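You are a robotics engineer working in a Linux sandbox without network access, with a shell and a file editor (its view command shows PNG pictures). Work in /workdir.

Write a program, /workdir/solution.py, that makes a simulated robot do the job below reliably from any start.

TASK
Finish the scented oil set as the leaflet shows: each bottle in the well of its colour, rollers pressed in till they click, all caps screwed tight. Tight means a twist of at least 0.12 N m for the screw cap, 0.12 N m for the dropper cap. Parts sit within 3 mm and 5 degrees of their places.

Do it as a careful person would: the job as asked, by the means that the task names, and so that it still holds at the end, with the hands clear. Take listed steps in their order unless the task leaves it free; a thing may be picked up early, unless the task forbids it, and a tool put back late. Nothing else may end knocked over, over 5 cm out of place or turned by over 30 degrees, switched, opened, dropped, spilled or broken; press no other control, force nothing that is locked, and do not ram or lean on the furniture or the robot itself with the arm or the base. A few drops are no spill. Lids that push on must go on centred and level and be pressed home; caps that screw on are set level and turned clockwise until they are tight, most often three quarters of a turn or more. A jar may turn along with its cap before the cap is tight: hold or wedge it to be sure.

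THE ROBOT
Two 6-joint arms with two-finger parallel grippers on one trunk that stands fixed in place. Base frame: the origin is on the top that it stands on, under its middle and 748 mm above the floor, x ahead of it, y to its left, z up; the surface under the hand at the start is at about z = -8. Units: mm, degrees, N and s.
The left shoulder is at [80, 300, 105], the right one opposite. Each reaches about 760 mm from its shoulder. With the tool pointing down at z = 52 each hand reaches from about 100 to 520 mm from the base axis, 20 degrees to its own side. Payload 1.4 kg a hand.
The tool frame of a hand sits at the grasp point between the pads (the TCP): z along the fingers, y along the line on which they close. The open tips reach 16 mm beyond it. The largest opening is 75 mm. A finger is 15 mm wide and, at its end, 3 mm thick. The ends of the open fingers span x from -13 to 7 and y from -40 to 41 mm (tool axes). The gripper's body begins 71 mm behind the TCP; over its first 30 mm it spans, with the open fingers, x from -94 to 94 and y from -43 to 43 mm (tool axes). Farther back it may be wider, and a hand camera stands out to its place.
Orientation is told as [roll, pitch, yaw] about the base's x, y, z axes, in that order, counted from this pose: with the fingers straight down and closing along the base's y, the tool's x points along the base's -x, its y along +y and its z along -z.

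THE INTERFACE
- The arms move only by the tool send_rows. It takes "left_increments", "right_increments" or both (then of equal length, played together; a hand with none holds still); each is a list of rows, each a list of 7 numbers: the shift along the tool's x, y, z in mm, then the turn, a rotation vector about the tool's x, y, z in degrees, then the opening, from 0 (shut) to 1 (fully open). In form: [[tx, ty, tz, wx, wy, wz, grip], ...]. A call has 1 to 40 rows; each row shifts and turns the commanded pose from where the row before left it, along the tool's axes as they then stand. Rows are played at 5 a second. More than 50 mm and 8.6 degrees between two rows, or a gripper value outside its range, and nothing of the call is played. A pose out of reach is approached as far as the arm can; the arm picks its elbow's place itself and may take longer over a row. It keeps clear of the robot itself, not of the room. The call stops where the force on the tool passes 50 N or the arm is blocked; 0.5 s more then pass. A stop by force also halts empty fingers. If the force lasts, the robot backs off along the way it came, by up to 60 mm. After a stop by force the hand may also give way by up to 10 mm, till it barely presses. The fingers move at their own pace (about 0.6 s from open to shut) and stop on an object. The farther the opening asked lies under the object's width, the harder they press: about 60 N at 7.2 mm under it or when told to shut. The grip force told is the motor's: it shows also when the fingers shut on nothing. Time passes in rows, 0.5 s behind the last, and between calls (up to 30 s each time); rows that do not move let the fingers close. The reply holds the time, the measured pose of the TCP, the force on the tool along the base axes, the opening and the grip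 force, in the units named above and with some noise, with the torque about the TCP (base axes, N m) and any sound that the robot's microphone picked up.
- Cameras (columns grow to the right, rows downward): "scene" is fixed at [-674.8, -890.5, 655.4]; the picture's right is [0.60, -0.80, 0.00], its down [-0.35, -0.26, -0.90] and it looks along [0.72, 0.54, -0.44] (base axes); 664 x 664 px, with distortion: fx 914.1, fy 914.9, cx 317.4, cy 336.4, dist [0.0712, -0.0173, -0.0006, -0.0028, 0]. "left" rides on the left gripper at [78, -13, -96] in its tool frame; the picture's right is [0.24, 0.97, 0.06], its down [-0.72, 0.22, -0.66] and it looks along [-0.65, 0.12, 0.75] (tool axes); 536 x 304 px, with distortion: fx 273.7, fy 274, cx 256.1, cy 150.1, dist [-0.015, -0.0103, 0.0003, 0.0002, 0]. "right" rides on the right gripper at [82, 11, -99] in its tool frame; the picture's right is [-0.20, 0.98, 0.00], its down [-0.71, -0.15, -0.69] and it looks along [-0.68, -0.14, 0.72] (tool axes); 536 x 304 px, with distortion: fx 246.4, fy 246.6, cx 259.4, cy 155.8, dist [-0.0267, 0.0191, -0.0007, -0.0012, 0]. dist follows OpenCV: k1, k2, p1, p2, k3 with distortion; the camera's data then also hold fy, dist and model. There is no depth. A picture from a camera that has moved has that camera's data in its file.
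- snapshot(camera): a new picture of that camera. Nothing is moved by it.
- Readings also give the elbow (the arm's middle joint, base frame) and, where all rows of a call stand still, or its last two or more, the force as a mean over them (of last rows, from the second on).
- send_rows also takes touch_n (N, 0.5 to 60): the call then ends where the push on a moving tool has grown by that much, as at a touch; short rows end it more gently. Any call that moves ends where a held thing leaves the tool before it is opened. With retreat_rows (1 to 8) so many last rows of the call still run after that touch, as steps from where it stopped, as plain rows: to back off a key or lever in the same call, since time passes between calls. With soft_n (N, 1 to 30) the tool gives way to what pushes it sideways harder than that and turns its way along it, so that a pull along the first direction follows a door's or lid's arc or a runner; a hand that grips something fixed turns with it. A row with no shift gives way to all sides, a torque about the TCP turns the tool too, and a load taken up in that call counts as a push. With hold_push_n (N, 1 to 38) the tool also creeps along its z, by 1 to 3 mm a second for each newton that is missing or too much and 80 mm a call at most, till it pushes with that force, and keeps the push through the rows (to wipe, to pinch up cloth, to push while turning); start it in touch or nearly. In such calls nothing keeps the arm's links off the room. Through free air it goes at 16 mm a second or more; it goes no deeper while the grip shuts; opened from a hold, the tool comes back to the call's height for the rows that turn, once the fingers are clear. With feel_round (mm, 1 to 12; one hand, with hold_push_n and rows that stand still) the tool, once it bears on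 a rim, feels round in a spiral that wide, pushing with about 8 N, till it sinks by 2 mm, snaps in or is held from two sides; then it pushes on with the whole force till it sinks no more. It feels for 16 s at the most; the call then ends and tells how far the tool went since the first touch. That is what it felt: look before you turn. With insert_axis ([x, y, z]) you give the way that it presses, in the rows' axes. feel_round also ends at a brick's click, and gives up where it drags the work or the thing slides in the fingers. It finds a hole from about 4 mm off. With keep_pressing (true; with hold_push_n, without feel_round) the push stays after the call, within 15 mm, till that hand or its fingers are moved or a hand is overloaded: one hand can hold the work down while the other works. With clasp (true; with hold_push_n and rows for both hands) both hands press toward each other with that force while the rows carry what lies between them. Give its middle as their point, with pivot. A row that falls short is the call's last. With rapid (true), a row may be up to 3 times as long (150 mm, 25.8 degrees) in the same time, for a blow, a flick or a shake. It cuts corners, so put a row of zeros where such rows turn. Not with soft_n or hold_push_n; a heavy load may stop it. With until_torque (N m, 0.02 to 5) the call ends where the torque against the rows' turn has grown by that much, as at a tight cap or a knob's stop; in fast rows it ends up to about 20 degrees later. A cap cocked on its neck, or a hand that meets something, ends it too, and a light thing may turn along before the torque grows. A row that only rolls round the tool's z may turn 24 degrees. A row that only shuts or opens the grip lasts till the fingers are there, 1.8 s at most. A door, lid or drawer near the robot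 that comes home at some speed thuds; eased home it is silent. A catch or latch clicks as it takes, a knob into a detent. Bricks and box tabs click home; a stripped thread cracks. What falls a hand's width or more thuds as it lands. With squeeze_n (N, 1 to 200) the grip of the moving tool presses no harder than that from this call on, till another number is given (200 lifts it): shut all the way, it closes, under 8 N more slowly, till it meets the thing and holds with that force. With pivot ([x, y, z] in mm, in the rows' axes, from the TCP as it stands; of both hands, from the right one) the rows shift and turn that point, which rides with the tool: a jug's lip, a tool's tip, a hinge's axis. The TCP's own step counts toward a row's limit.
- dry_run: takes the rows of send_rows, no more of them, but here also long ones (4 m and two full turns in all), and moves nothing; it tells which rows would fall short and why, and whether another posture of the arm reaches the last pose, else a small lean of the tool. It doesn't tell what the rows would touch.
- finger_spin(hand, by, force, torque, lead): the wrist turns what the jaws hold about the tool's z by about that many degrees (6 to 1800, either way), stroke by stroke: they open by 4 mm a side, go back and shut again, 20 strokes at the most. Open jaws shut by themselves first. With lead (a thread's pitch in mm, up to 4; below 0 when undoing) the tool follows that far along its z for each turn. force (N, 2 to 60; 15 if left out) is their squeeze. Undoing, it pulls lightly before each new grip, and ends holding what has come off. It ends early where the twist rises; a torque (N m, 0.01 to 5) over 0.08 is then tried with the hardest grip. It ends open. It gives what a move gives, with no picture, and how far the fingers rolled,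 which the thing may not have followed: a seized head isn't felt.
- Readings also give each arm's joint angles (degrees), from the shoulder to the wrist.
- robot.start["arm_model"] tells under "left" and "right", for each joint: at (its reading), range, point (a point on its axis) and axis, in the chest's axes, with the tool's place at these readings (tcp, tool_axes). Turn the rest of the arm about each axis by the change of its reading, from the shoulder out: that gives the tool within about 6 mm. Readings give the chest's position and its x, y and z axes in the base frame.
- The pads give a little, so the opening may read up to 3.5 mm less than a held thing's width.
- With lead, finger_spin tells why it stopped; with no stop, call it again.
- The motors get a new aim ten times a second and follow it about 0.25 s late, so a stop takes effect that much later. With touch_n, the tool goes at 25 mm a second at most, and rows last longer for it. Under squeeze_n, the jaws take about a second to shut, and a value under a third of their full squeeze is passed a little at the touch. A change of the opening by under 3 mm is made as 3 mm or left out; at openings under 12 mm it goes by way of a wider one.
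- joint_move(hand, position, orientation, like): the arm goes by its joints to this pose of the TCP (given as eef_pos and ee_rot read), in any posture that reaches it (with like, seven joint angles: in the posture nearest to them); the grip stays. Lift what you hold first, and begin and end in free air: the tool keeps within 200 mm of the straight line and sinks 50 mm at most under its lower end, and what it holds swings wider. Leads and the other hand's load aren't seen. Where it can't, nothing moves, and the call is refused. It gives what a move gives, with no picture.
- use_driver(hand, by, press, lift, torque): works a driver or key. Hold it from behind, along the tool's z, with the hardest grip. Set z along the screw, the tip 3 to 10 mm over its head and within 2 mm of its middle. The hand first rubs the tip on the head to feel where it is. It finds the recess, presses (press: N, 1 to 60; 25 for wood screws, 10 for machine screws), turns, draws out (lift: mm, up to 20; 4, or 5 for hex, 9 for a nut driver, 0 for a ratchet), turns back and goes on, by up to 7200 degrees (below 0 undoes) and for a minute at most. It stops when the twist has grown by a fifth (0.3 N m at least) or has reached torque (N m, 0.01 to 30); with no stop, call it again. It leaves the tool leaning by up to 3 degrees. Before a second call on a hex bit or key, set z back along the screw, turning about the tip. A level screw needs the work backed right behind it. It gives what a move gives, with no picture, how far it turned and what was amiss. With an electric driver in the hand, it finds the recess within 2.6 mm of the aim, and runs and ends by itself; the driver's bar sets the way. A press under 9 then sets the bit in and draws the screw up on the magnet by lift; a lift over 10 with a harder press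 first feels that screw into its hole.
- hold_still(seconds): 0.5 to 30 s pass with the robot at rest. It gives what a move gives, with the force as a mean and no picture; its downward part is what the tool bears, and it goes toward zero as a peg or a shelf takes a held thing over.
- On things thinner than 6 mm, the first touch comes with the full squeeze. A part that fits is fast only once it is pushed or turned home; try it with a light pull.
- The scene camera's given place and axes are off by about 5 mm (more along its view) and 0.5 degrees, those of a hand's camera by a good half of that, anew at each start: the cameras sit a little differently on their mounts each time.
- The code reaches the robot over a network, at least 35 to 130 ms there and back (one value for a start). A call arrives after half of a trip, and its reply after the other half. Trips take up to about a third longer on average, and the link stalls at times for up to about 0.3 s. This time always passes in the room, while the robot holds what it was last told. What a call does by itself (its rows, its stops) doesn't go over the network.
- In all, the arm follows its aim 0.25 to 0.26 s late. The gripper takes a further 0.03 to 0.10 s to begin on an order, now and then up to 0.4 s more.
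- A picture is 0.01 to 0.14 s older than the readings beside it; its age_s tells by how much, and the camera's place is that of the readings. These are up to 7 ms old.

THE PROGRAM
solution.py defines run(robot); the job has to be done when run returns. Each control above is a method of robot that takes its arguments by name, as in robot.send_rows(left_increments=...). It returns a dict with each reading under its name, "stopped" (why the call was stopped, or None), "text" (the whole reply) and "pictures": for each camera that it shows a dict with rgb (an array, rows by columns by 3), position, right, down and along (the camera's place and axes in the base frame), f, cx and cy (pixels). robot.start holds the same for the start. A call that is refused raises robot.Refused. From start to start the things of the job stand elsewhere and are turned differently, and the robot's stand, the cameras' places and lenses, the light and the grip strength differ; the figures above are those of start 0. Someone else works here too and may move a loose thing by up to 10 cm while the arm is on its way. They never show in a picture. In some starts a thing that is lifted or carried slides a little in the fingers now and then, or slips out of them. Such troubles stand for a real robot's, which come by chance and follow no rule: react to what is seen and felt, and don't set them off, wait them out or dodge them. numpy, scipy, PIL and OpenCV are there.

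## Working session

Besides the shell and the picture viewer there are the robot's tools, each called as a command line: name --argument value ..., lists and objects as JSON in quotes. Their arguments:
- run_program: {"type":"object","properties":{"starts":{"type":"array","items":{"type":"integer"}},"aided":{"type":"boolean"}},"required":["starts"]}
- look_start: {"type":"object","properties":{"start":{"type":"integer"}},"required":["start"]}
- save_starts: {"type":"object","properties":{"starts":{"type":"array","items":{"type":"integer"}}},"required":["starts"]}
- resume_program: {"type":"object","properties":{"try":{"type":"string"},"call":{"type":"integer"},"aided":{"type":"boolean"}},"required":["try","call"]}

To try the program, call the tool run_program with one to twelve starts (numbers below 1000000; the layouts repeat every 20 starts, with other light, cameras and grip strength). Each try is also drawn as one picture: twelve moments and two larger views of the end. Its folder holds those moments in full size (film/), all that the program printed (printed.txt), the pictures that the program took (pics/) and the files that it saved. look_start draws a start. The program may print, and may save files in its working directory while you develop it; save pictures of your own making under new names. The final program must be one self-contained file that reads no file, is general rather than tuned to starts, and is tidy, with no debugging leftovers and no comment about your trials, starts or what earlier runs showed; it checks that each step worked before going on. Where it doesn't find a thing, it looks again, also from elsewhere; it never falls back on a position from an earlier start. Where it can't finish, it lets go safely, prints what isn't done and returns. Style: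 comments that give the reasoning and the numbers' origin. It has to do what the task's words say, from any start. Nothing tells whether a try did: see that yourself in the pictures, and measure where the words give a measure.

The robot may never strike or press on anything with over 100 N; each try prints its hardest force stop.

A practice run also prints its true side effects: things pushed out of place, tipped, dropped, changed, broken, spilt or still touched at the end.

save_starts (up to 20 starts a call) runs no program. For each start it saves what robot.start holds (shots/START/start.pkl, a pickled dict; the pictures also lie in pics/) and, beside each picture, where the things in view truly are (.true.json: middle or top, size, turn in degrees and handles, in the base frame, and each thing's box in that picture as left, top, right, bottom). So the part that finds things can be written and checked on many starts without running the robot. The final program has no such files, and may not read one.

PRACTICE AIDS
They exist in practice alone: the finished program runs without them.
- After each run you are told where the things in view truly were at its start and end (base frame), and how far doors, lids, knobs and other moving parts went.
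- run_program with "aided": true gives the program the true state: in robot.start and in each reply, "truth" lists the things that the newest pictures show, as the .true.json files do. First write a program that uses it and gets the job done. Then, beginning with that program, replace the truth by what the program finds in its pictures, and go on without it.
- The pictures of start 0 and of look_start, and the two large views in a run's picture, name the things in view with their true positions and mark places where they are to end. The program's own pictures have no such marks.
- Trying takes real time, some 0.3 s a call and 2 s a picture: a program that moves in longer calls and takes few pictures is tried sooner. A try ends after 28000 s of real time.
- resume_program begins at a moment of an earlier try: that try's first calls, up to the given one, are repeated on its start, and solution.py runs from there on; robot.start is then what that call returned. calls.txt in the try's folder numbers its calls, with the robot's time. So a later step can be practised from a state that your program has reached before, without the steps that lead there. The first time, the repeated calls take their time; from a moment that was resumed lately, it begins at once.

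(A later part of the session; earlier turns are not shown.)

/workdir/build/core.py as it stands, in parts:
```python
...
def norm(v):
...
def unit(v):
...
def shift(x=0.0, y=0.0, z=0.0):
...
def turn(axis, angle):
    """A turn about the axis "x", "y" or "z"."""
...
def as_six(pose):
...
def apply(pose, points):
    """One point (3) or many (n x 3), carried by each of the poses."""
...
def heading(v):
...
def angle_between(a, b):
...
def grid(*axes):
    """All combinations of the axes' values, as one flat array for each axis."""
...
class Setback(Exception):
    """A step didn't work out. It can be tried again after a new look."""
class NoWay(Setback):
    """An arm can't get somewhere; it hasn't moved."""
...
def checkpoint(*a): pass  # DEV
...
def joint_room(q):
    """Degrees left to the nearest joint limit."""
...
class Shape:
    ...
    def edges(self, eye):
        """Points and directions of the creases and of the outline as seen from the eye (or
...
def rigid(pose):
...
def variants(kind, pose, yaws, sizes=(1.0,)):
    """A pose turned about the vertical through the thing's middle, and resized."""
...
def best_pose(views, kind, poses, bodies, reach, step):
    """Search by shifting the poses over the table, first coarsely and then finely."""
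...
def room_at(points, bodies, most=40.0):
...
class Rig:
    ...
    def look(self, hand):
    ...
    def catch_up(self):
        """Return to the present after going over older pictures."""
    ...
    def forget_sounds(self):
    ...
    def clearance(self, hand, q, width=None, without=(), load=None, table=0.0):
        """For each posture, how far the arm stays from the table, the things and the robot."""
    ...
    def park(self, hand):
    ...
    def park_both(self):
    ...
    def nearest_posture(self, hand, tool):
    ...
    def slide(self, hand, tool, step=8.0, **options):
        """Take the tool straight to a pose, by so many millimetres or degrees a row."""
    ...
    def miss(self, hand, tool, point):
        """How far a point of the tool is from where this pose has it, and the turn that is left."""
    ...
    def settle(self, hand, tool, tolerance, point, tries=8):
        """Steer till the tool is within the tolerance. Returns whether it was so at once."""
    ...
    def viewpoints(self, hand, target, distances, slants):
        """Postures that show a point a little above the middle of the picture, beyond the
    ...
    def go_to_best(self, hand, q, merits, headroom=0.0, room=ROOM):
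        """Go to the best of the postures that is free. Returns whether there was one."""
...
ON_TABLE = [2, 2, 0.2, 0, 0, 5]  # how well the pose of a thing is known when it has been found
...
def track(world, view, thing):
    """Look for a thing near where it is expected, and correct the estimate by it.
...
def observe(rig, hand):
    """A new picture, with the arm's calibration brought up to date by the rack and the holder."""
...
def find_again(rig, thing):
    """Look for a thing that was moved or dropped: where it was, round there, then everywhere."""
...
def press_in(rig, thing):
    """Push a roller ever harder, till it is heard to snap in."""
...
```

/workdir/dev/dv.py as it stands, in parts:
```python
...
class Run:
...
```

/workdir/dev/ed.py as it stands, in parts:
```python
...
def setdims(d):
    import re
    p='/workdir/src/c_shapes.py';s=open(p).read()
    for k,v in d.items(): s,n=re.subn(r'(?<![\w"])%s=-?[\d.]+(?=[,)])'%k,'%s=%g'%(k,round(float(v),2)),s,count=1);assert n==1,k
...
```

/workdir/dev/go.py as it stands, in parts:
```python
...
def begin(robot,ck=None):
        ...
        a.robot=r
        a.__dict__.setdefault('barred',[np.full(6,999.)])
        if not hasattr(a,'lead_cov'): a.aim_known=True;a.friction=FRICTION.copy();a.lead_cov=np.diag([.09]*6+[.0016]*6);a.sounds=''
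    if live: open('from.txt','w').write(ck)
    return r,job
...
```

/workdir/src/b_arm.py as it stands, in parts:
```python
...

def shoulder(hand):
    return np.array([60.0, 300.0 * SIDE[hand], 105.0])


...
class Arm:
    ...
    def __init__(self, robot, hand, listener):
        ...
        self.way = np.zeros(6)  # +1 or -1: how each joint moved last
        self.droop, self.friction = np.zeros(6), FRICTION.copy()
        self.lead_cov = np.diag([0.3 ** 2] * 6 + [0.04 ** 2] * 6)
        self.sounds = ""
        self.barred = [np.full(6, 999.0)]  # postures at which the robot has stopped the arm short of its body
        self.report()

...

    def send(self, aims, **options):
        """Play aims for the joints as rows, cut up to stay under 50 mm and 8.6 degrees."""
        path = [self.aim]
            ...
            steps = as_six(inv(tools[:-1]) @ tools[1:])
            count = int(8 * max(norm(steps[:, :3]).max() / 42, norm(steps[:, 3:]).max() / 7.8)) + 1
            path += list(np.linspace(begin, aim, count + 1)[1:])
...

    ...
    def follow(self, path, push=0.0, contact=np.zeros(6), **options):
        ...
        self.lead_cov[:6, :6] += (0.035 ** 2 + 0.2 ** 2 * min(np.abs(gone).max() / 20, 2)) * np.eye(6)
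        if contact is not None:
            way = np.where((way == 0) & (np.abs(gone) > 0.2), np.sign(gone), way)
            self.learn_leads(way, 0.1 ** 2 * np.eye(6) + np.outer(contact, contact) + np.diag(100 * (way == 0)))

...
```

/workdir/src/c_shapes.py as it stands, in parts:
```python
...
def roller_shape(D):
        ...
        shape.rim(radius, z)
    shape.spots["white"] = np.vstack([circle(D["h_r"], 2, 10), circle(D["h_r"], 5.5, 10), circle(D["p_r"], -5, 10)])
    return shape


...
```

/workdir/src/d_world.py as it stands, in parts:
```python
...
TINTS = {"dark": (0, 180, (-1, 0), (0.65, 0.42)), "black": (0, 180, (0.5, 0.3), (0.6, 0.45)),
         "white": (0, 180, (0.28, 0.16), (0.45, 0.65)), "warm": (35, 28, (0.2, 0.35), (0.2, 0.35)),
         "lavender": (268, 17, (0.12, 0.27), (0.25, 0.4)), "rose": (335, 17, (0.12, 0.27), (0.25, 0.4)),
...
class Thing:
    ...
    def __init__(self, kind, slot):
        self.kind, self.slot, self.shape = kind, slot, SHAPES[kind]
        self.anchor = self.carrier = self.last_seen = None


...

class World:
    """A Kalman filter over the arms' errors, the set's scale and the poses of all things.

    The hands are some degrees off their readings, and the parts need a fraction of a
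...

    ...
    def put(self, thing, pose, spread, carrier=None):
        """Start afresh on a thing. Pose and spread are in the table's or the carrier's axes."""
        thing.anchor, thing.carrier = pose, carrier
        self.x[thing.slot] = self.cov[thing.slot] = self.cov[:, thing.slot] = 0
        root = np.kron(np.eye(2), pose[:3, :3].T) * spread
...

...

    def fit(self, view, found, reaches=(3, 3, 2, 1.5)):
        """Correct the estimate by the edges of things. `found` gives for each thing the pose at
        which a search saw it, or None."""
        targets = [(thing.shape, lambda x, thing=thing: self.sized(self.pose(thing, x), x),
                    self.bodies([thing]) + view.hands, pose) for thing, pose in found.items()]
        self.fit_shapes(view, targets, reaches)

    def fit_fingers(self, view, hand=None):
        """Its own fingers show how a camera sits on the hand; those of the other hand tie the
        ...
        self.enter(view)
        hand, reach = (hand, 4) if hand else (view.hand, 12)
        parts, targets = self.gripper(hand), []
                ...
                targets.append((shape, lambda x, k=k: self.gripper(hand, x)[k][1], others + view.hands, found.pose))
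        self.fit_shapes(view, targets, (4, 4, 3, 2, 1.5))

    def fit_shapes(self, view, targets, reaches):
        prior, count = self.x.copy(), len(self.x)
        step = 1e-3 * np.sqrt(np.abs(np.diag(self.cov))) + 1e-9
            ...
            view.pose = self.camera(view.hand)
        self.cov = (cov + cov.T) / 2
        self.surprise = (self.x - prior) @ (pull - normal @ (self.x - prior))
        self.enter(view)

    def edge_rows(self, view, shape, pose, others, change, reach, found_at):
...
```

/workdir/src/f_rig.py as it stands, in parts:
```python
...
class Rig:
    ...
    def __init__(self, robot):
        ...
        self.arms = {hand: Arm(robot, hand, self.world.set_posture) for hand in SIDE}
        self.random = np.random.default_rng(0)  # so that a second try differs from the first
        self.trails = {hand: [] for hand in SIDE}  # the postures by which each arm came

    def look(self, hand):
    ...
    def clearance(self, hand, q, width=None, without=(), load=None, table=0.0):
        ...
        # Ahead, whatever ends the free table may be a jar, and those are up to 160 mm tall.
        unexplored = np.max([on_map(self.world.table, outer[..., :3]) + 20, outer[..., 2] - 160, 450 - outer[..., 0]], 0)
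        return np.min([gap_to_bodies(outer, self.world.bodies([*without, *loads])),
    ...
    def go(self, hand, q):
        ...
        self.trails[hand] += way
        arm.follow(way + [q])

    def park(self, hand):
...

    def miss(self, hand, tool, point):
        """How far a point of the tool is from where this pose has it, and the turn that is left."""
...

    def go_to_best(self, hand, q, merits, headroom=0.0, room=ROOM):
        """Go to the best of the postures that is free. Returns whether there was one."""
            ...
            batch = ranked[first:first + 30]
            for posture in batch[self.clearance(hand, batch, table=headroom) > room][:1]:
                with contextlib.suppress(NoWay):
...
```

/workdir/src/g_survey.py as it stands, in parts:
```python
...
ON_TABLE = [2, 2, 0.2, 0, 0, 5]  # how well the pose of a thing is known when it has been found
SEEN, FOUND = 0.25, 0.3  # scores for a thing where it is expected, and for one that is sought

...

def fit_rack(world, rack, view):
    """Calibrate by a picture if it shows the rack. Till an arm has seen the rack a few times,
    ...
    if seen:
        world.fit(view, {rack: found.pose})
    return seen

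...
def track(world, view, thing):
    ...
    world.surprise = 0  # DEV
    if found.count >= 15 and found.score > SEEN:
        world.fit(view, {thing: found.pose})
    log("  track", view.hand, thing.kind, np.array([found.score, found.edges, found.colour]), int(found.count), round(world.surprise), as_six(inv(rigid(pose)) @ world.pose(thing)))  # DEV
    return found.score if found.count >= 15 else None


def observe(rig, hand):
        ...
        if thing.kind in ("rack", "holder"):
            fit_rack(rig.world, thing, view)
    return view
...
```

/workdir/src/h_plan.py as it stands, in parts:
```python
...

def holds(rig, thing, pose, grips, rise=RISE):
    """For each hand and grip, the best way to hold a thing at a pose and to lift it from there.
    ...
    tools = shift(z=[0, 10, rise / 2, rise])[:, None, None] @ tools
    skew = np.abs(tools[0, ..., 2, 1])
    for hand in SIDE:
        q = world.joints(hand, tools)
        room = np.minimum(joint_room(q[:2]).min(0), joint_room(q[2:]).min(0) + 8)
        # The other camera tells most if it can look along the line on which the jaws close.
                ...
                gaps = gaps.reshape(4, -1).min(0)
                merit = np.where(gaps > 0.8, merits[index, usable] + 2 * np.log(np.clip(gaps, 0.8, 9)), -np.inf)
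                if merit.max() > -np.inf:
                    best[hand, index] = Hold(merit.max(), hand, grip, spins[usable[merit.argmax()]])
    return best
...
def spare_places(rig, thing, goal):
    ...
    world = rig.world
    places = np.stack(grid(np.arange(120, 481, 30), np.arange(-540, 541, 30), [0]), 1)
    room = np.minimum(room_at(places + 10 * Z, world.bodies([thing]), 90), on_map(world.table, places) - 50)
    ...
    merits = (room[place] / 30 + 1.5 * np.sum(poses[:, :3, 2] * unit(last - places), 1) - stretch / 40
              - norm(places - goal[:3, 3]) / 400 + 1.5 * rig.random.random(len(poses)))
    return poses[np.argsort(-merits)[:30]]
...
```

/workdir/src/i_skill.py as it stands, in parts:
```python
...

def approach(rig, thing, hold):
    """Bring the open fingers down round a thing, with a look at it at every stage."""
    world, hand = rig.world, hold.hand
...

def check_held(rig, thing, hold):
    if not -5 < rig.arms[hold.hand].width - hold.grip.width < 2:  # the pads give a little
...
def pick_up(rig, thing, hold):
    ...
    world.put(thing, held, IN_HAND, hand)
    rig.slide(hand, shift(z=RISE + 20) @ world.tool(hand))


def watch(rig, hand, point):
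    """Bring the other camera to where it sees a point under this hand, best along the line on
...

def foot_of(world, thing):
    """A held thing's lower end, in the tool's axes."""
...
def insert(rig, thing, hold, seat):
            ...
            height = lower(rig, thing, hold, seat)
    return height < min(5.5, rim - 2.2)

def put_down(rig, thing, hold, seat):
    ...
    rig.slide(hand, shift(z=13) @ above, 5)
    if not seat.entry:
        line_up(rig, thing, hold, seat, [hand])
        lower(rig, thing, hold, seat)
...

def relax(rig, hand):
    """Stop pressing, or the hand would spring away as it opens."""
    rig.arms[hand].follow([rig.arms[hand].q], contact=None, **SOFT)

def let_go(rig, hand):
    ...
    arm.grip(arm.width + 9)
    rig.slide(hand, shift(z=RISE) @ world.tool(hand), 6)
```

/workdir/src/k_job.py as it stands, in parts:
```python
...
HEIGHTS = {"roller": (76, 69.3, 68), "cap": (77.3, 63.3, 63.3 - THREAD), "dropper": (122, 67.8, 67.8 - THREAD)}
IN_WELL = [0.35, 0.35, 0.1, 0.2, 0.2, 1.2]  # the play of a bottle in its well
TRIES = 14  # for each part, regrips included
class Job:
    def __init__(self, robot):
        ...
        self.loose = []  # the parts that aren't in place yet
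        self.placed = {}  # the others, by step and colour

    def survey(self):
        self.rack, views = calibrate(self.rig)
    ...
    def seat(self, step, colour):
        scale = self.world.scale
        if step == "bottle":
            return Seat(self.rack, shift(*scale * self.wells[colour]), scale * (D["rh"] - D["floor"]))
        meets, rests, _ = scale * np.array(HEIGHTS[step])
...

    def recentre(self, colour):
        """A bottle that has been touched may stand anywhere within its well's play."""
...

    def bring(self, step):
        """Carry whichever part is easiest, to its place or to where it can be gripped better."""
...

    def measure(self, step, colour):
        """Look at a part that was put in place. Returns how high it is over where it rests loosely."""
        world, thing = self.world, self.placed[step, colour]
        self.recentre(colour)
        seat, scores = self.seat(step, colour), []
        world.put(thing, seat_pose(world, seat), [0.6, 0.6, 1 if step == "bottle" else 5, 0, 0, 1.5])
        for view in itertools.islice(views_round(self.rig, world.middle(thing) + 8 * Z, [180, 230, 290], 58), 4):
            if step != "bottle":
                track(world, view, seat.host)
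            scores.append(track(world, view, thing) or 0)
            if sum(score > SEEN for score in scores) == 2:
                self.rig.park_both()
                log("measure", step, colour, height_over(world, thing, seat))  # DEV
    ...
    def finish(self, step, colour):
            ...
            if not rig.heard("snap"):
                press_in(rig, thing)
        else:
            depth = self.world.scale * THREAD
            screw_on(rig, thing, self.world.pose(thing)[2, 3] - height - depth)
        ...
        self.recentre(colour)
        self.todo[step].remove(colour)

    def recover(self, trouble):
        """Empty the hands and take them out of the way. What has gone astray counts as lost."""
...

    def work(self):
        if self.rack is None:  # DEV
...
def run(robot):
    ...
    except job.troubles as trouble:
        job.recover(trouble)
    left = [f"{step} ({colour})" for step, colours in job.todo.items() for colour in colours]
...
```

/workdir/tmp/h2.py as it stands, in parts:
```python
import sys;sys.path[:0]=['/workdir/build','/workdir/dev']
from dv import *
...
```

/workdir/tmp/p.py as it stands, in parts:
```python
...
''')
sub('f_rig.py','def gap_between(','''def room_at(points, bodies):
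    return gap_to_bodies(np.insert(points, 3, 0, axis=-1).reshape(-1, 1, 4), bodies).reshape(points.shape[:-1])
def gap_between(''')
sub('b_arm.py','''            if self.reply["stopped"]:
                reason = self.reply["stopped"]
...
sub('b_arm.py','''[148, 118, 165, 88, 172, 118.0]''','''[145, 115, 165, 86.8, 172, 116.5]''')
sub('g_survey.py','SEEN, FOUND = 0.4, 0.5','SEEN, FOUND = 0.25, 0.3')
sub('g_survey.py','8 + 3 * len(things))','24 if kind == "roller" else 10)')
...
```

```bash
cd /workdir && cp -r src tmp/src_026 && cat > tmp/e1.py <<'E'
import sys;sys.path[:0]=['/workdir/dev']
from ed import *
# arm
sub('b_arm.py','''    def send(self, aims, **options):
        """Play aims for the joints as rows, cut up to stay under 50 mm and 8.6 degrees."""''','''    def send(self, aims, pace=1.0, **options):
        """Play aims for the joints as rows, cut up to stay under 50 mm and 8.6 degrees."""''')
sub('b_arm.py','count = int(8 * max(','count = int(8 / pace * max(')
sub('b_arm.py','''        if contact is not None:
            way =''','''        if norm(self.force) > 1.7 * FREE_FORCE:
            self.droop = self.free_droop
            raise Setback(f"the {self.hand} hand has met something")
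        if contact is not None and norm(self.force) < FREE_FORCE:
            way =''')
sub('b_arm.py','''        self.droop, self.friction = np.zeros(6), FRICTION.copy()''','''        self.droop = self.free_droop = np.zeros(6)  # as it is now, and as it was last in free air
        self.friction = FRICTION.copy()''')
sub('b_arm.py','''

def shoulder(hand):''','''FREE_FORCE = 10  # N: the most that friction alone makes of the force reading


def shoulder(hand):''')
# world
sub('d_world.py','''"white": (0, 180, (0.28, 0.16), (0.45, 0.65)),''','''"white": (0, 180, (0.28, 0.16), (0.45, 0.65)), "pale": (0, 180, (0.36, 0.22), (0.3, 0.48)),
        ''')
sub('d_world.py','''        thing.anchor, thing.carrier = pose, carrier
''','''        thing.anchor, thing.spread, thing.carrier = pose, spread, carrier
''')
sub('d_world.py','self.anchor = self.carrier = self.last_seen = None','self.anchor = self.spread = self.carrier = self.last_seen = None')
sub('d_world.py','''    def fit(self, view, found, reaches=(3, 3, 2, 1.5)):
        """Correct the estimate by the edges of things. `found` gives for each thing the pose at
        which a search saw it, or None."""
        targets = [(thing.shape, lambda x, thing=thing: self.sized(self.pose(thing, x), x),
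                    self.bodies([thing]) + view.hands, pose) for thing, pose in found.items()]
        self.fit_shapes(view, targets, reaches)

    def fit_fingers(self, view, hand=None):''','''    def fit(self, view, thing, found_at, limit=np.inf):
        """Correct the estimate by the edges of a thing, from the pose at which a search saw it."""
        target = (thing.shape, lambda x: self.sized(self.pose(thing, x), x), self.bodies([thing]) + view.hands, found_at)
        return self.fit_shapes(view, [target], (3, 3, 2, 1.5), limit)

    def fit_fingers(self, view, hand=None):''')
sub('d_world.py','hand, reach = (hand, 4) if hand else (view.hand, 12)','hand, reach, limit = (hand, 6, SURPRISE) if hand else (view.hand, 12, np.inf)')
sub('d_world.py','''        self.fit_shapes(view, targets, (4, 4, 3, 2, 1.5))

    def fit_shapes(self, view, targets, reaches):
''','''        return bool(targets) and self.fit_shapes(view, targets, (4, 4, 3, 2, 1.5), limit)

    def fit_shapes(self, view, targets, reaches, limit):
        """The filter's update, repeated with ever less reach for the edges. It is dropped if it
        moves the estimate by more than a limit, in squared standard deviations."""
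''')
sub('d_world.py','''        self.cov = (cov + cov.T) / 2
        self.surprise = (self.x - prior) @ (pull - normal @ (self.x - prior))
        self.enter(view)
''','''        self.surprise = (self.x - prior) @ (pull - normal @ (self.x - prior))  # DEV
        likely = (self.x - prior) @ (pull - normal @ (self.x - prior)) < limit
        if not likely: log("  REJECT", self.surprise)  # DEV
        self.x, self.cov = (self.x, (cov + cov.T) / 2) if likely else (prior, self.cov)
        self.enter(view)
        return likely
''')
sub('d_world.py','''

class World:''','''SURPRISE = 60  # a fit that asks for more change than this has most likely taken the wrong edges


class World:''')
sub('g_survey.py','world.fit(view, {rack: found.pose})\n    return seen','world.fit(view, rack, found.pose, limit)\n    return seen')
sub('g_survey.py','world.fit(view, {rack: found.pose})','world.fit(view, rack, found.pose)')
sub('g_survey.py','def fit_rack(world, rack, view):','def fit_rack(world, rack, view, limit=np.inf):')
sub('g_survey.py','fit_rack(rig.world, thing, view)','fit_rack(rig.world, thing, view, 2 * SURPRISE)')
sub('g_survey.py','''    if found.count >= 15 and found.score > SEEN:
        world.fit(view, {thing: found.pose})
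''','''    if found.count >= 15 and found.score > SEEN:
        if not world.fit(view, thing, found.pose, SURPRISE) and found.score > PLAIN:  # then it has shifted
            world.put(thing, world.own_pose(thing), thing.spread, thing.carrier)
            world.fit(view, thing, found.pose, SURPRISE)
''')
sub('g_survey.py','''SEEN, FOUND = 0.25, 0.3  # scores for a thing where it is expected, and for one that is sought''','''# Scores for a thing where it is expected, for one that is sought, and for one that is plain to see.
SEEN, FOUND, PLAIN = 0.25, 0.3, 0.36''')
# rig
sub('f_rig.py','450 - outer[..., 0]','200 - outer[..., 0]')
sub('f_rig.py','''        arm.follow(way + [q])
''','''        arm.follow(way + [q], pace=0.55 if self.load(hand) else 1.0)  # what slips isn't flung far
        arm.free_droop = arm.droop
''')
sub('f_rig.py','''  # so that a second try differs from the first
''','''  # so that a second try differs from the first
        self.setbacks = 0  # with the present part
''')
E
python3 tmp/e1.py; for r in 026_start3 026_start0 026_start16 026_start5; do grep " track " runs/$r/log.txt | sed 's/[][]/ /g' | awk '{s=$9; k=(s>120)?">120":(s>60)?">60":(s>30)?">30":"ok"; c[k]++} END{for(k in c) printf "%s:%d ",k,c[k]; print ""}'; done; grep " track " runs/026_start3/log.txt | sed 's/[][]/ /g' | awk '$9>40' | sed -E 's/ +/ /g' | head -20
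```

```text
>30:6 >60:2 ok:203 
ok:125 
>30:4 >60:2 ok:171 
>30:4 ok:116 
162 track right cap 0.26 0.48 0.31 130 69 0.19 -1.18 0.75 -0.1 0. 0. 
380 track right roller 0.3 0.3 0.95 121 66 0.12 0.1 0.06 -0.04 0. 0. 
436 track right roller 0.26 0.28 0.89 55 43 -0.91 0.39 -1.44 -0.44 -2.27 0.03 
535 track left roller 0.33 0.34 0.95 143 42 0.32 -1.04 0.8 0.74 0. -0. 
537 track left roller 0.35 0.36 0.96 140 42 -0.26 0.25 -0.31 -0.57 0. 0. 
655 track left roller 0.5 0.54 0.85 103 54 -0.14 0.28 -0.59 -0.53 -0. 0. 
853 track right cap 0.47 0.58 0.68 118 46 -0.47 0.78 -0.78 0.12 0. -0. 
```

```bash
cd /workdir && cat > tmp/e2.py <<'E'
import sys;sys.path[:0]=['/workdir/dev']
from ed import *
sub('d_world.py','SURPRISE = 60','SURPRISE = 100')
sub('c_shapes.py','shape.spots["white"] = np.vstack([circle(D["h_r"], 2','shape.spots["pale"] = np.vstack([circle(D["h_r"], 2')
# plan
sub('h_plan.py','''    for hand in SIDE:
        q = world.joints(hand, tools)
        room =''','''    for hand in hands:
        q = world.joints(hand, tools)
        room =''')
sub('h_plan.py','def holds(rig, thing, pose, grips, rise=RISE):','def holds(rig, thing, pose, grips, rise=RISE, hands=SIDE):')
sub('h_plan.py','''                merit = np.where(gaps > 0.8, merits[index, usable] + 2 * np.log(np.clip(gaps, 0.8, 9)), -np.inf)
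                if merit.max() > -np.inf:
                    best[hand, index] = Hold(merit.max(), hand, grip, spins[usable[merit.argmax()]])''','''                blind = hidden(aim, (tools[2, index, usable] @ world.mount(hand))[:, :3, 3], world.bodies([thing]))
                merit = np.where(gaps > 0.8, merits[index, usable] + 2 * np.log(np.clip(gaps, 0.8, 9)) - 2 * blind, -np.inf)
                if merit.max() > -np.inf:
                    whim = 0.6 * min(rig.setbacks, 5) * rig.random.random()
                    best[hand, index] = Hold(merit.max() - whim, hand, grip, spins[usable[merit.argmax()]])''')
sub('h_plan.py','''    skew = np.abs(tools[0, ..., 2, 1])
''','''    skew, aim = np.abs(tools[0, ..., 2, 1]), apply(pose, GRIP_PLACES[thing.kind][0] * Z)
''')
sub('h_plan.py','np.arange(120, 481, 30), np.arange(-540, 541, 30)','np.arange(140, 481, 30), np.arange(-540, 541, 30)')
sub('h_plan.py','''              - norm(places - goal[:3, 3]) / 400 +''','''              - norm(places - goal[:3, 3]) / 400 - (places[:, 0] < 170) +''')
s=open('src/h_plan.py').read().rstrip()+'''


def plan_delivery(rig, carry, seats, spare):
    """Where a held thing can go with the grip that it truly has: the best of the seats, or else
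    the first of the spare places that will do. Returns the carry to there."""
    world, thing = rig.world, carry.thing
    grip = carry.take.grip._replace(held=world.own_pose(thing))
    plans = [carry._replace(give=hold, colour=colour) for colour, seat in seats.items()
             for hold in holds(rig, thing, seat_pose(world, seat), [grip], seat.entry + 25, [thing.carrier]).values()]
    if plans:
        log("deliver", [(plan.colour, round(plan.give.merit)) for plan in plans])  # DEV
        return max(plans, key=lambda plan: plan.give.merit)
    for drop, pose in itertools.product((0, 3, 8), spare):  # the fingers may stand out beyond it
        for hold in holds(rig, thing, shift(z=drop) @ pose, [grip], hands=[thing.carrier]).values():
            log("deliver", drop, pose[:2, 3].round())  # DEV
            return carry._replace(give=hold, colour=None, spare=pose)
    raise NoWay(f"nowhere to put the {thing.kind}")


'''
open('src/h_plan.py','w').write(s)
# skills
between('i_skill.py','def approach(','def check_held(','''def look_again(world, view, thing):
    """Start afresh on a loose thing, which may have rolled or been nudged. Returns whether it is there."""
    poses = variants(thing.kind, world.sized(world.pose(thing)), np.arange(-20, 21, 5))
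    found = best_pose([view], thing.kind, poses, world.bodies([thing]), 10, 1.0)
    moved = np.abs(apply(found.pose, thing.shape.bounds.corners) - apply(poses[4], thing.shape.bounds.corners)).max()
    log("  again", found.score, moved)  # DEV
    if found.score > FOUND and moved > 4:
        world.put(thing, rigid(found.pose), ON_TABLE)
    return found.score > FOUND


def approach(rig, thing, hold, loose=False):
    """Bring the open fingers down round a thing, with a look at it at every stage."""
    world, hand, seen = rig.world, hold.hand, False

    def tool(height):
        return shift(z=height) @ world.pose(thing) @ hold.spin @ inv(hold.grip.held)

    top = apply(world.sized(world.pose(thing)), thing.shape.bounds.corners)[:, 2].max()
    clear = top - apply(tool(0), TIP_MIDDLE)[2] + 9
    rig.park(OTHER[hand])
    rig.go(hand, rig.nearest_posture(hand, tool(clear + 25)))
    rig.arms[hand].grip(hold.grip.opening)
    for height in (clear, 0):
        view = observe(rig, hand)
        if loose and height:
            seen = look_again(world, view, thing)
        score = track(world, view, thing)
        if score is not None and score < (0.7 if seen else 1) * SEEN:
            raise Lost(thing)
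        if not height:
            rig.settle(hand, tool(clear), (1.5, 1.5, 3, 2, 2, 2), TIP_MIDDLE)
        rig.slide(hand, tool(height + 1.5), 5)
    track(world, observe(rig, hand), thing)
    rig.settle(hand, tool(0), (0.9, 0.9, 0.8, 2, 2, 2), TIP_MIDDLE)
    if norm(rig.miss(hand, tool(0), TIP_MIDDLE)[:3]) > 3.5:  # a finger has landed on something
        raise Lost(thing)


''')
sub('i_skill.py','''    approach(rig, thing, hold)
    close_on(rig, thing, hold, CARRY_SQUEEZE)''','''    approach(rig, thing, hold, loose=True)
    close_on(rig, thing, hold, CARRY_SQUEEZE)''')
between('i_skill.py','def watch(','def foot_of(','''def watch(rig, hand, point, slants, sides=()):
    """Bring the other camera to where it sees a point at this hand, best along the line on which
    the jaws close: it then shows just what the hand's own camera can't tell. `sides` are the
    places from which it has looked before."""
    world, other = rig.world, OTHER[hand]
    q, eyes = rig.viewpoints(other, point, [180, 200, 230, 280, 340, 420, 520], slants)
    bodies = world.bodies([thing for thing in world.known() if thing.carrier or norm((world.middle(thing) - point)[:2]) < 12])
    spots = point + circle(7, 0, 6)
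    shown = np.mean([~hidden(spot, eyes, bodies + world.gripper(hand), 0) for spot in spots], 0)
    sight = np.abs(unit(eyes - point) @ world.tool(hand)[:3, 1])
    unlike = np.min([angle_between(eyes - point, side - point) for side in sides] + [30 + 0 * shown], 0)
    merits = 8 * shown + 5 * sight + unlike / 12 - norm(eyes - point) / 40 - norm(q - rig.arms[other].q) / 200
    return rig.go_to_best(other, q, merits)


def find_in_hand(world, views, thing, swing, reach, sure):
    """Search for a held thing, which may have slid and swung between the pads. Where it fits
    much better elsewhere, start afresh on it there. Returns how well it fits."""
    tool, others = world.tool(thing.carrier), world.bodies([thing])
    pads, pose = tool @ shift(z=10), world.sized(world.pose(thing))
    stayed, slid = (match(views, thing.shape, pads @ turn("y", np.arange(-swing, swing + 1, 3)) @ inv(pads) @ pose,
                          others, reach, 0.75, tool[:3, [0, 2]].T) for swing, reach in ((3, 1.5), (swing, reach)))
    log("  inhand", stayed.score, slid.score, as_six(inv(pads) @ rigid(slid.pose) @ inv(rigid(pose)) @ pads)[[0, 2, 4]])  # DEV
    if slid.score > max(1.2 * stayed.score, sure):
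        world.put(thing, inv(tool) @ rigid(slid.pose), IN_HAND, thing.carrier)
    return slid.score


def inspect(rig, thing):
    """Show a held part to the other camera, over bare table, to see how it sits between the pads."""
    world, hand, views, places = rig.world, thing.carrier, [], []
    x, y, lean, roll = grid(np.arange(180, 381, 40), SIDE[hand] * np.arange(-140, 101, 40), [45, 55], [90, -90])
    tools = shift(x, y, 125)
    tools = tools @ turn("z", heading(tools[:, :3, 3] - shoulder(hand))) @ turn("y", -lean) @ turn("z", roll) @ DOWN
    behind = tools[:, :3, 3] - np.array([80, 125])[:, None, None] * tools[:, :3, 1] / tools[:, 2:3, 1]
    q = world.joints(hand, tools)
    merits = (room_at(behind, world.bodies([thing]), 70).min(0) / 25 + lean / 15 - np.hypot(x - 240, y) / 80
              - norm(q - rig.arms[hand].q) / 150)
    rig.park(OTHER[hand])
    if not rig.go_to_best(hand, q, np.where(joint_room(q) > 3, merits, -np.inf)):
        return
    while len(views) < 3 and watch(rig, hand, apply(world.tool(hand), 26 * Z), [10, 25, 40, 55], [view.eye for view in views]):
        views.append(rig.look(OTHER[hand]))
        world.fit_fingers(views[-1], hand)
        places.append(inv(world.tool(hand)) @ views[-1].pose)
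    for view, place in zip(views, places):  # as each stood to the fingers
        view.pose, view.hands = world.tool(hand) @ place, world.gripper(hand)
    world.put(thing, world.own_pose(thing), IN_HAND, hand)
    find_in_hand(world, views + [own := rig.look(hand)], thing, 42, 12, SEEN)
    for view in [own] + views[::-1]:
        if view is own or world.fit_fingers(view, hand):
            track(world, view, thing)
    rig.catch_up()
    rig.park(OTHER[hand])


def line_up(rig, thing, hold, seat, cameras):
    """Hold a thing just over its seat, as the cameras see the two."""
    world, hand = rig.world, hold.hand
    for round_ in range(3):
        views = [observe(rig, camera) for camera in cameras]
        for view in views:
            world.enter(view)
            if seat.host.kind != "rack":
                track(world, view, seat.host)
            if view.hand != hand:
                world.fit_fingers(view, hand)
        # From afar, a roller is too faint to tell from what is behind it.
        views = [view for view in views if thing.kind != "roller" or norm(view.eye - world.middle(thing)) < 300]
        if not round_:
            find_in_hand(world, views, thing, *((9, 6) if thing.kind == "roller" else (24, 12)), FOUND)
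        for view in views:
            world.enter(view)
            track(world, view, thing)
        tool = shift(z=seat.entry + 4) @ seat_pose(world, seat) @ hold.spin @ inv(world.own_pose(thing))
        if rig.clearance(hand, rig.nearest_posture(hand, tool)[None], without=[thing], table=-4) < 0:
            raise Setback(f"the {thing.kind} has slid in the fingers")
        if rig.settle(hand, tool, (1.5, 1.5, 2, 1.5, 1.5, 1.2), foot_of(world, thing)):
            break
        cameras = cameras[:1]


''')
sub('i_skill.py','''    return height < min(5.5, rim - 2.2)''','''    return height < min(5.5, rim - 2.2) and (thing.kind in COLOURS or height > -5)  # else it went past the neck''')
between('i_skill.py','''    if not seat.entry:
        line_up''','def relax(','''    watched = seat.entry and watch(rig, hand, apply(world.tool(hand), foot_of(world, thing)) - 5 * Z, [40, 52, 64, 74])
    check_held(rig, thing, hold)
    line_up(rig, thing, hold, seat, [OTHER[hand], hand] if watched else [hand])
    if not seat.entry:
        lower(rig, thing, hold, seat)
    elif not insert(rig, thing, hold, seat):
        raise Setback(f"the {thing.kind} doesn't go in")
    log("down", thing.kind, height_over(world, thing, seat))  # DEV


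''')
# job
sub('k_job.py','''        self.placed = {}  # the others, by step and colour
''','''        self.placed = {}  # the others, by step and colour
        self.carry, self.deliveries = None, 0  # the plan for what is in a hand, and the tries with that grip
''')
between('k_job.py','    def bring(','    def measure(','''    def take(self, step):
        """Pick up whichever part is easiest."""
        rig = self.rig
        things = [thing for thing in self.loose if thing.kind == step or step == "bottle" and thing.kind in COLOURS]
        for thing in things:
            if thing.anchor is None and (step == "bottle" or thing.last_seen is not None
                                         or all(other.anchor is None for other in things)):
                find_again(rig, thing)
        rig.park_both()
        seats = {colour: self.seat(step, colour) for colour in self.todo[step]}
        options = [(thing, colour) for thing in things for colour in seats
                   if thing.anchor is not None and thing.kind in (step, colour)]
        if not options:
            raise Setback(f"no {step} was found")
        self.carry, self.deliveries = plan_carry(rig, options, seats, self.loose), 0
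        pick_up(rig, self.carry.thing, self.carry.take)

    def deliver(self, step):
        """Take the held part to its place, or to where it can be gripped better."""
        rig, world, carry, thing = self.rig, self.world, self.carry, self.carry.thing
        self.deliveries += 1
        check_held(rig, thing, carry.take)
        if thing.kind not in COLOURS and (carry.colour or self.deliveries > 1):
            inspect(rig, thing)
        seats = {colour: self.seat(step, colour) for colour in self.todo[step]
                 if carry.colour and thing.kind in (step, colour) and self.deliveries <= 3}
        spare = [carry.spare] if carry.spare is not None and self.deliveries == 1 else []
        spare += list(spare_places(rig, thing, seat_pose(world, self.seat(step, self.todo[step][0]))))
        carry = plan_delivery(rig, carry, seats, spare)
        rig.forget_sounds()
        put_down(rig, thing, carry.give, seats[carry.colour] if carry.colour else table_seat(world, self.rack, carry.spare))
        self.carry = None
        if carry.colour:
            self.loose.remove(thing)
            self.placed[step, carry.colour] = thing
        let_go(rig, carry.give.hand)
        if not carry.colour:
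            world.lose(thing)  # it may roll

''')
sub('k_job.py','''        self.recentre(colour)
        seat, scores''','''        if step != "bottle":
            world.put(self.bottles[colour], world.pose(self.bottles[colour]), IN_WELL)
        seat, scores''')
sub('k_job.py','''            if sum(score > SEEN for score in scores) == 2:
''','''            if sum(score > SEEN for score in scores) >= 2 and height_over(world, thing, seat) > lowest - 3:
''')
sub('k_job.py','''        world.put(thing, seat_pose(world, seat), [0.6''','''        lowest = 0 if step == "bottle" else HEIGHTS[step][2] - HEIGHTS[step][1]
        world.put(thing, seat_pose(world, seat), [0.6''')
sub('k_job.py','''        self.recentre(colour)
        self.todo[step].remove(colour)''','''        self.todo[step].remove(colour)''')
sub('k_job.py','''                press_in(rig, thing)
''','''                press_in(rig, thing)
                self.measure(step, colour)
''')
between('k_job.py','    def recentre(','    def take(','')
between('k_job.py','    def recover(','    def work(','''    def recover(self, trouble, keep=True):
        """Take the hands out of the way. What has gone astray counts as lost; what is still held
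        is kept for another try."""
        print(f"Setback: {trouble}")
        log("SETBACK", trouble)  # DEV
        rig, world, astray = self.rig, self.world, getattr(trouble, "thing", None)
        if self.carry and (isinstance(trouble, Slipped) or not keep or not self.carry.thing.carrier):
            astray = self.carry.thing
        if astray:
            world.lose(astray)
            self.carry, self.placed = None, {key: thing for key, thing in self.placed.items() if thing is not astray}
            self.loose += [astray] * (astray not in self.loose)
        # The hand that only watched goes first, as it stands in the other's way.
        for hand in sorted(SIDE, key=lambda hand: rig.arms[hand].at_work):
            with contextlib.suppress(*self.troubles):
                if self.carry and rig.load(hand):
                    relax(rig, hand)
                    rig.slide(hand, shift(z=np.clip(175 - world.tool(hand)[2, 3], 0, 70)) @ world.tool(hand), 6)
                    continue
                if rig.arms[hand].at_work:
                    let_go(rig, hand)
                rig.park(hand)

    def do_one(self, step):
        self.rig.setbacks = 0
        for _ in range(TRIES):
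            try:
                colour = next((colour for colour in self.todo[step] if (step, colour) in self.placed), None)
                checkpoint(self, "JOB " + step)  # DEV
                if colour:
                    return self.finish(step, colour)
                if not self.carry:
                    self.take(step)
                self.deliver(step)
            except self.troubles as trouble:
                self.rig.setbacks += 1
                self.recover(trouble)
        raise Setback(f"gave up on a {step}")

''')
E
python3 tmp/e2.py && grep -n "at_work\|recentre" src/*.py
```

```text
src/k_job.py:129:        for hand in sorted(SIDE, key=lambda hand: rig.arms[hand].at_work):
src/k_job.py:135:                if rig.arms[hand].at_work:
```

```bash
cd /workdir && cat > tmp/e3.py <<'E'
import sys;sys.path[:0]=['/workdir/dev']
from ed import *
sub('b_arm.py','''        self.sounds = ""
''','''        self.sounds, self.at_work = "", False  # at work: with its fingers round a thing
''')
sub('i_skill.py','''    rig.arms[hand].grip(hold.grip.opening)
    for height''','''    rig.arms[hand].grip(hold.grip.opening)
    rig.arms[hand].at_work = True
    for height''')
sub('i_skill.py','if score is not None and score < (0.7','if loose and score is not None and score < (0.7')
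sub('i_skill.py','rig.slide(hand, shift(z=RISE + 20) @ world.tool(hand))','rig.lift(hand, RISE + 20)')
sub('i_skill.py','''    rig.arms[hand].follow([rig.arms[hand].q], contact=None, **SOFT)''','''    arm = rig.arms[hand]
    arm.send([arm.q + arm.droop], **SOFT)''')
sub('i_skill.py','''    rig.slide(hand, shift(z=RISE) @ world.tool(hand), 6)''','''    rig.lift(hand, RISE)
    arm.at_work = False''')
sub('f_rig.py','''    def miss(self''','''    def lift(self, hand, height):
        """Go straight up, as far as the arm can."""
        path = self.leaned(hand, shift(z=np.arange(6, height + 7, 7)) @ self.world.tool(hand))
        if path := list(itertools.takewhile(lambda q: joint_room(q) > -3, path)):
            self.arms[hand].follow(path, **SOFT)

    def miss(self''')
sub('k_job.py','rig.slide(hand, shift(z=np.clip(175 - world.tool(hand)[2, 3], 0, 70)) @ world.tool(hand), 6)','rig.lift(hand, np.clip(175 - world.tool(hand)[2, 3], 0, 70))')
sub('k_job.py','''                press_in(rig, thing)
                self.measure(step, colour)
''','''                press_in(rig, thing)
''')
sub('k_job.py','''        if step != "bottle":
            world.put(self.bottles[colour], world.pose(self.bottles[colour]), IN_WELL)
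''','''        if step != "bottle":
            self.loosen(colour)
''')
sub('k_job.py','''        self.todo[step].remove(colour)''','''        self.loosen(colour)
        self.todo[step].remove(colour)''')
sub('k_job.py','''    def take(self, step):''','''    def loosen(self, colour):
        """A bottle that has been touched may have shifted within its well's play."""
        self.world.put(self.bottles[colour], self.world.pose(self.bottles[colour]), IN_WELL)

    def take(self, step):''')
sub('k_job.py','''        raise Lost(thing)
''','''        self.loose.append(self.placed.pop((step, colour)))
        raise Lost(thing)
''')
between('k_job.py','''        if step == "bottle":
            if height > 2''','''        else:
            depth''','''        if height > STUCK[step] and not rig.heard("snap"):
            self.loose.append(self.placed.pop((step, colour)))
            raise Setback(f"the {step} ({colour}) hasn't gone down")
        if step == "roller" and not rig.heard("snap"):
            press_in(rig, thing)
''')
sub('k_job.py','''        else:
            depth''','''        if step in ("cap", "dropper"):
            depth''')
sub('k_job.py','''IN_WELL =''','''STUCK = {"bottle": 2.5, "roller": 6, "cap": 4, "dropper": 4}  # higher over its rest, a part is put in anew
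IN_WELL =''')
sub('k_job.py','''        if astray:
            world.lose(astray)
            self.carry, self.placed = None, {key: thing for key, thing in self.placed.items() if thing is not astray}
            self.loose += [astray] * (astray not in self.loose)
''','''        if astray in self.loose:
            world.lose(astray)
            self.carry = None
''')
sub('k_job.py','job.recover(trouble)','job.recover(trouble, keep=False)')
sub('f_rig.py','for posture in batch[self.clearance(hand, batch, table=headroom) > room][:1]:','for posture in batch[self.clearance(hand, batch, load=self.load(hand), table=headroom) > ROOM][:1]:')
sub('f_rig.py','headroom=0.0, room=ROOM):','headroom=0.0):')
sub('/workdir/dev/go.py','''        a.__dict__.setdefault('barred',[np.full(6,999.)])''','''        for k,v in dict(barred=[np.full(6,999.)],at_work=False,free_droop=a.droop).items(): a.__dict__.setdefault(k,v)''')
sub('/workdir/dev/go.py','''    if live: open('from.txt\'''','''    rig.__dict__.setdefault('setbacks',0);job.__dict__.setdefault('carry',None)
    for t in rig.world.things: t.__dict__.setdefault('spread',ON_TABLE)
    if live: open('from.txt\'''')
E
python3 tmp/e3.py && ./build.sh && cat > tmp/s_full.py <<'E'
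import sys;sys.path[:0]=['/workdir/build','/workdir/dev']
from go import *
CK=None
UNTIL=None
def run(robot):
    t=time.time();core.print=lambda *a:core.log('PRINT',*a)
    if CK: r,job=begin(robot,'/workdir/runs/'+CK)
    else: r=begin(robot);job=Job(r)
    job.troubles=(Setback,);ck,lg,S=core.checkpoint,core.log,[]
    def checkpoint(o,l):
        ck(o,l)
        if r.n>2300 or len(S)>6 or sum('was found' in s or 'no grip' in s for s in S) or UNTIL and UNTIL in l: raise End('cut')
    def log(*a):
        lg(*a)
        if a[0]=='SETBACK': S.append(str(a[1]))
    core.checkpoint,core.log=checkpoint,log
    try: job.work()
    except (Setback,End) as e: print(e)
    ck(job,'END');print({k:v for k,v in job.todo.items() if v},round(time.time()-t))
E
cat > dev/use <<'E'
#!/bin/sh
# use [CK [UNTIL]]
cd /workdir; ./build.sh; cp tmp/s_full.py solution.py
[ -n "$1" ] && sed -i "s|^CK=None|CK='$1.pkl'|" solution.py
[ -n "$2" ] && sed -i "s|^UNTIL=None|UNTIL='$2'|" solution.py
exit 0
E
chmod +x dev/use; dev/use 026_start3/ck375 cap; grep -n "class End" dev/*.py; sed -n 376,377p runs/026_start3/calls.txt | cut -c1-100
```

```text
dev/rec.py:34:class End(BaseException): pass
376 590.2 s send_rows
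377 591.1 s send_rows
```

resume_program --try "026_start3" --call 375 --aided true

```text
start 3: the program ran to its end; ended at 1002 s after 316 calls; force stops 0; side effects: none; picture: runs/027_start3/film.png
truly, at the start (base frame, mm): lavender oil bottle middle [404.0, 75.0, 30.0], turned -34.0 degrees; rose oil bottle middle [507.0, 371.0, 30.0], turned -45.0 degrees; mint oil bottle middle [284.0, 151.0, 30.0], turned -83.0 degrees; marigold oil bottle middle [195.0, 109.0, 32.0], turned -91.0 degrees; roller insert middle [431.0, -180.0, 4.0], turned 157.0 degrees; screw cap middle [422.0, -70.0, 8.0], turned -55.0 degrees; roller insert middle [513.0, 9.0, 4.0], turned 23.0 degrees; screw cap middle [233.0, -187.0, 8.0], turned -13.0 degrees; roller insert middle [252.0, 108.0, 4.0], turned -117.0 degrees; screw cap middle [231.0, 46.0, 8.0], turned 73.0 degrees; dropper cap middle [337.0, -124.0, 9.0], turned 139.0 degrees; mint jar middle [686.0, -288.0, 68.0], turned -154.0 degrees; lavender jar middle [642.0, -456.0, 60.0], turned -39.0 degrees; leaflet middle [649.0, 26.0, 128.0], turned -89.0 degrees
truly, at the end (base frame, mm): lavender oil bottle middle [345.0, 212.0, 36.0], turned -3.0 degrees; rose oil bottle middle [343.0, 154.0, 36.0], turned -3.0 degrees; mint oil bottle middle [340.0, 95.0, 36.0], turned -93.0 degrees; marigold oil bottle middle [337.0, 38.0, 38.0], turned -93.0 degrees; roller insert middle [343.0, 154.0, 71.0], turned -167.0 degrees; screw cap middle [422.0, -70.0, 8.0], turned -55.0 degrees; roller insert middle [340.0, 95.0, 71.0], turned 174.0 degrees; screw cap middle [233.0, -187.0, 8.0], turned -13.0 degrees; roller insert middle [345.0, 212.0, 71.0], turned 96.0 degrees; screw cap middle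 [231.0, 46.0, 8.0], turned 73.0 degrees; dropper cap middle [337.0, -124.0, 9.0], turned 139.0 degrees; leaflet middle [649.0, 26.0, 128.0], turned -89.0 degrees; lavender jar middle [642.0, -456.0, 60.0], turned -39.0 degrees
cut
{'cap': ['lavender', 'rose', 'mint'], 'dropper': ['marigold']} 295
```

```bash
cd /workdir && dev/sm 027; dev/lg 027_start3 0 400 "inhand|again|down|REJ|finger|track.*roller|deliv" | head -48 | cut -c1-90
```

```text
027_start3 0:rol>min r58 m11 h-0.1 99:rol>lav l72 m10 h-0.1 182:rol>spare r-90 m9 226:rol>ros l46 m11 h-0.1
3 again .57 1.5
3 right roller [.3 .3 .97] 127 2 [-.03 .16 -.08 -.13 -0. 0.]
5 right roller [.31 .32 .97] 121 4 [.03 .02 .02 .32 -0. -0.]
9 right roller [.37 .37 .96] 118 1 [.01 .05 -.01 -.01 0. 0.]
16 finger .61 84 [1.07 .27 -.16]
16 finger .65 19 [.37 .3 -.16]
18 finger .72 77 [.02 .5 -.06]
18 finger .68 19 [.84 .39 -.63]
20 finger .62 66 [.66 .88 -.23]
20 finger .0 0 [4.66 -7.07 -.6]
21 inhand .44 .44 [-1.5 .75 -3.]
21 right roller [.39 .4 .95] 53 2 [.92 -.05 .11 .15 1.72 -0.]
21 finger .63 66 [-.09 -.49 .06]
21 finger .0 0 [4.65 -7.07 -.6]
21 left roller [.44 .47 .88] 25 13 [-.28 -.03 -2.25 .56 -2.9 .02]
21 finger .71 75 [0. 0. 0.]
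21 finger .69 19 [.6 -4.57 -.05]
21 left roller [.43 .44 .93] 53 4 [.06 .14 .21 -0. .44 -.01]
21 finger .61 82 [.71 -.03 0.]
21 finger .68 25 [-1.49 -1.82 .98]
21 left roller [.46 .47 .95] 35 3 [-.11 -.09 -.04 -.12 .24 .01]
23 deliver [('rose', 4), ('mint', 5)]
29 finger .78 42 [-1.81 -.3 1.28]
29 finger .56 62 [-1.38 -.52 1.44]
29 inhand .25 .27 [0. 2.25 9.]
29 left roller [.42 .47 .8] 15 0 [.03 -.02 -.03 -.01 -.1 0.]
29 right roller [.23 .28 .65] 52 0 [-0. 0. 0. -0. -0. 0.]
33 finger .75 43 [-6.68 -.24 3.41]
33 finger .56 62 [-1.08 .25 .09]
33 left roller [.37 .41 .8] 13 0 [0. 0. 0. 0. -0. 0.]
37 finger .74 45 [-3.9 -1.38 3.92]
37 finger .58 62 [1.03 -.84 .85]
37 left roller [.36 .4 .8] 12 0 [0. 0. 0. 0. 0. -0.]
55 down roller 2.86
62 left roller [.49 .5 .96] 86 0 [-.33 -.13 -.09 -0. -0. .01]
64 left roller [.47 .48 .96] 85 0 [.1 -.13 -.12 -0. -0. 0.]
69 left roller [.49 .5 .96] 86 1 [.11 -.01 -.01 -0. -0. .01]
71 left roller [.45 .45 .96] 86 2 [-.04 -.06 -.01 0. 0. -0.]
74 left roller [.35 .37 .89] 86 2 [-.03 -.05 -.02 0. 0. -0.]
102 again .4 4.95
102 left roller [.33 .33 .97] 139 7 [.07 1.4 4.67 -2.91 -0. 0.]
104 left roller [.37 .38 .95] 140 3 [.06 -.13 .29 -.03 -0. 0.]
107 left roller [.29 .35 .67] 126 1 [.03 .09 .02 -.21 -0. 0.]
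115 finger .67 40 [-1.23 .26 .65]
115 finger .65 17 [.76 -2.33 -.69]
117 finger .64 82 [.83 -.55 .02]
117 finger .0 0 [-8.07 -1.38 -2.25]
119 finger .68 87 [.18 -.5 -.47]
```

```bash
cd /workdir && python3 tmp/v3.py 28 027_start3:16,18,20,21,29,115,117
```

```text
(no output)
```

View /workdir/tmp/a.png

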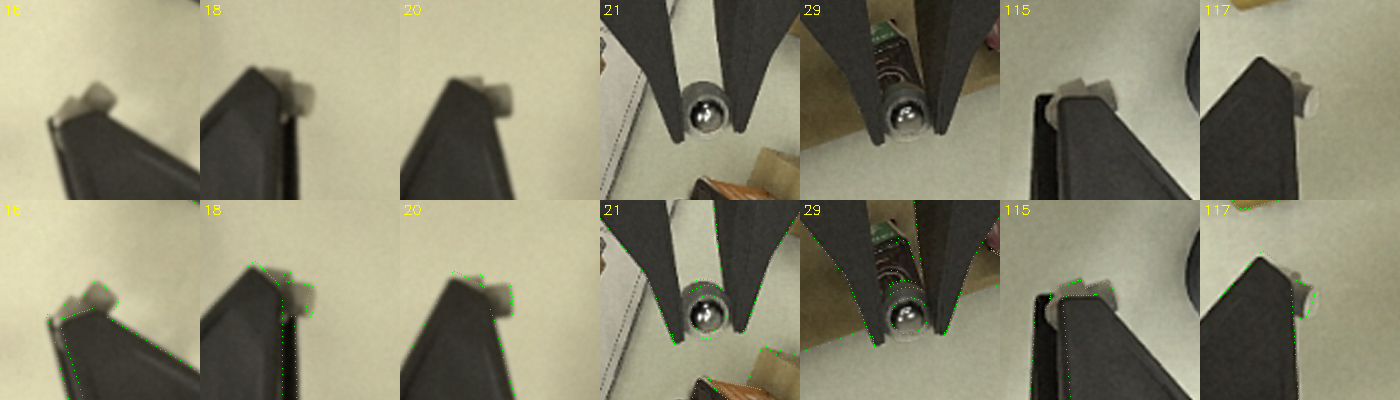

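```bash
cd /workdir && cat > tmp/e4.py <<'E'
import sys;sys.path[:0]=['/workdir/dev']
from ed import *
between('i_skill.py','def look_again(','def approach(','''def still_there(world, view, thing):
    """Check on a loose thing, which may have rolled or been nudged a little."""
    world.put(thing, world.pose(thing), thing.spread)
    score = track(world, view, thing)
    if score is None or score > SEEN:
        return True
    poses = variants(thing.kind, world.sized(world.pose(thing)), np.arange(-20, 21, 5))
    found = best_pose([view], thing.kind, poses, world.bodies([thing]), 10, 1.0)
    log("  again", found.score, (found.pose - poses[4])[:3, 3])  # DEV
    if found.score > FOUND and score < 0.7 * SEEN:
        world.put(thing, rigid(found.pose), thing.spread)
        score = track(world, view, thing) or 0
    return found.score > FOUND and score > 0.7 * SEEN


''')
sub('i_skill.py','world, hand, seen = rig.world, hold.hand, False','world, hand = rig.world, hold.hand')
between('i_skill.py','''        if loose and height:''','''        if not height:''','''        if not loose:
            track(world, view, thing)
        elif not still_there(world, view, thing):
            raise Lost(thing)
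''')
E
python3 tmp/e4.py; dev/use
```

```text
(no output)
```

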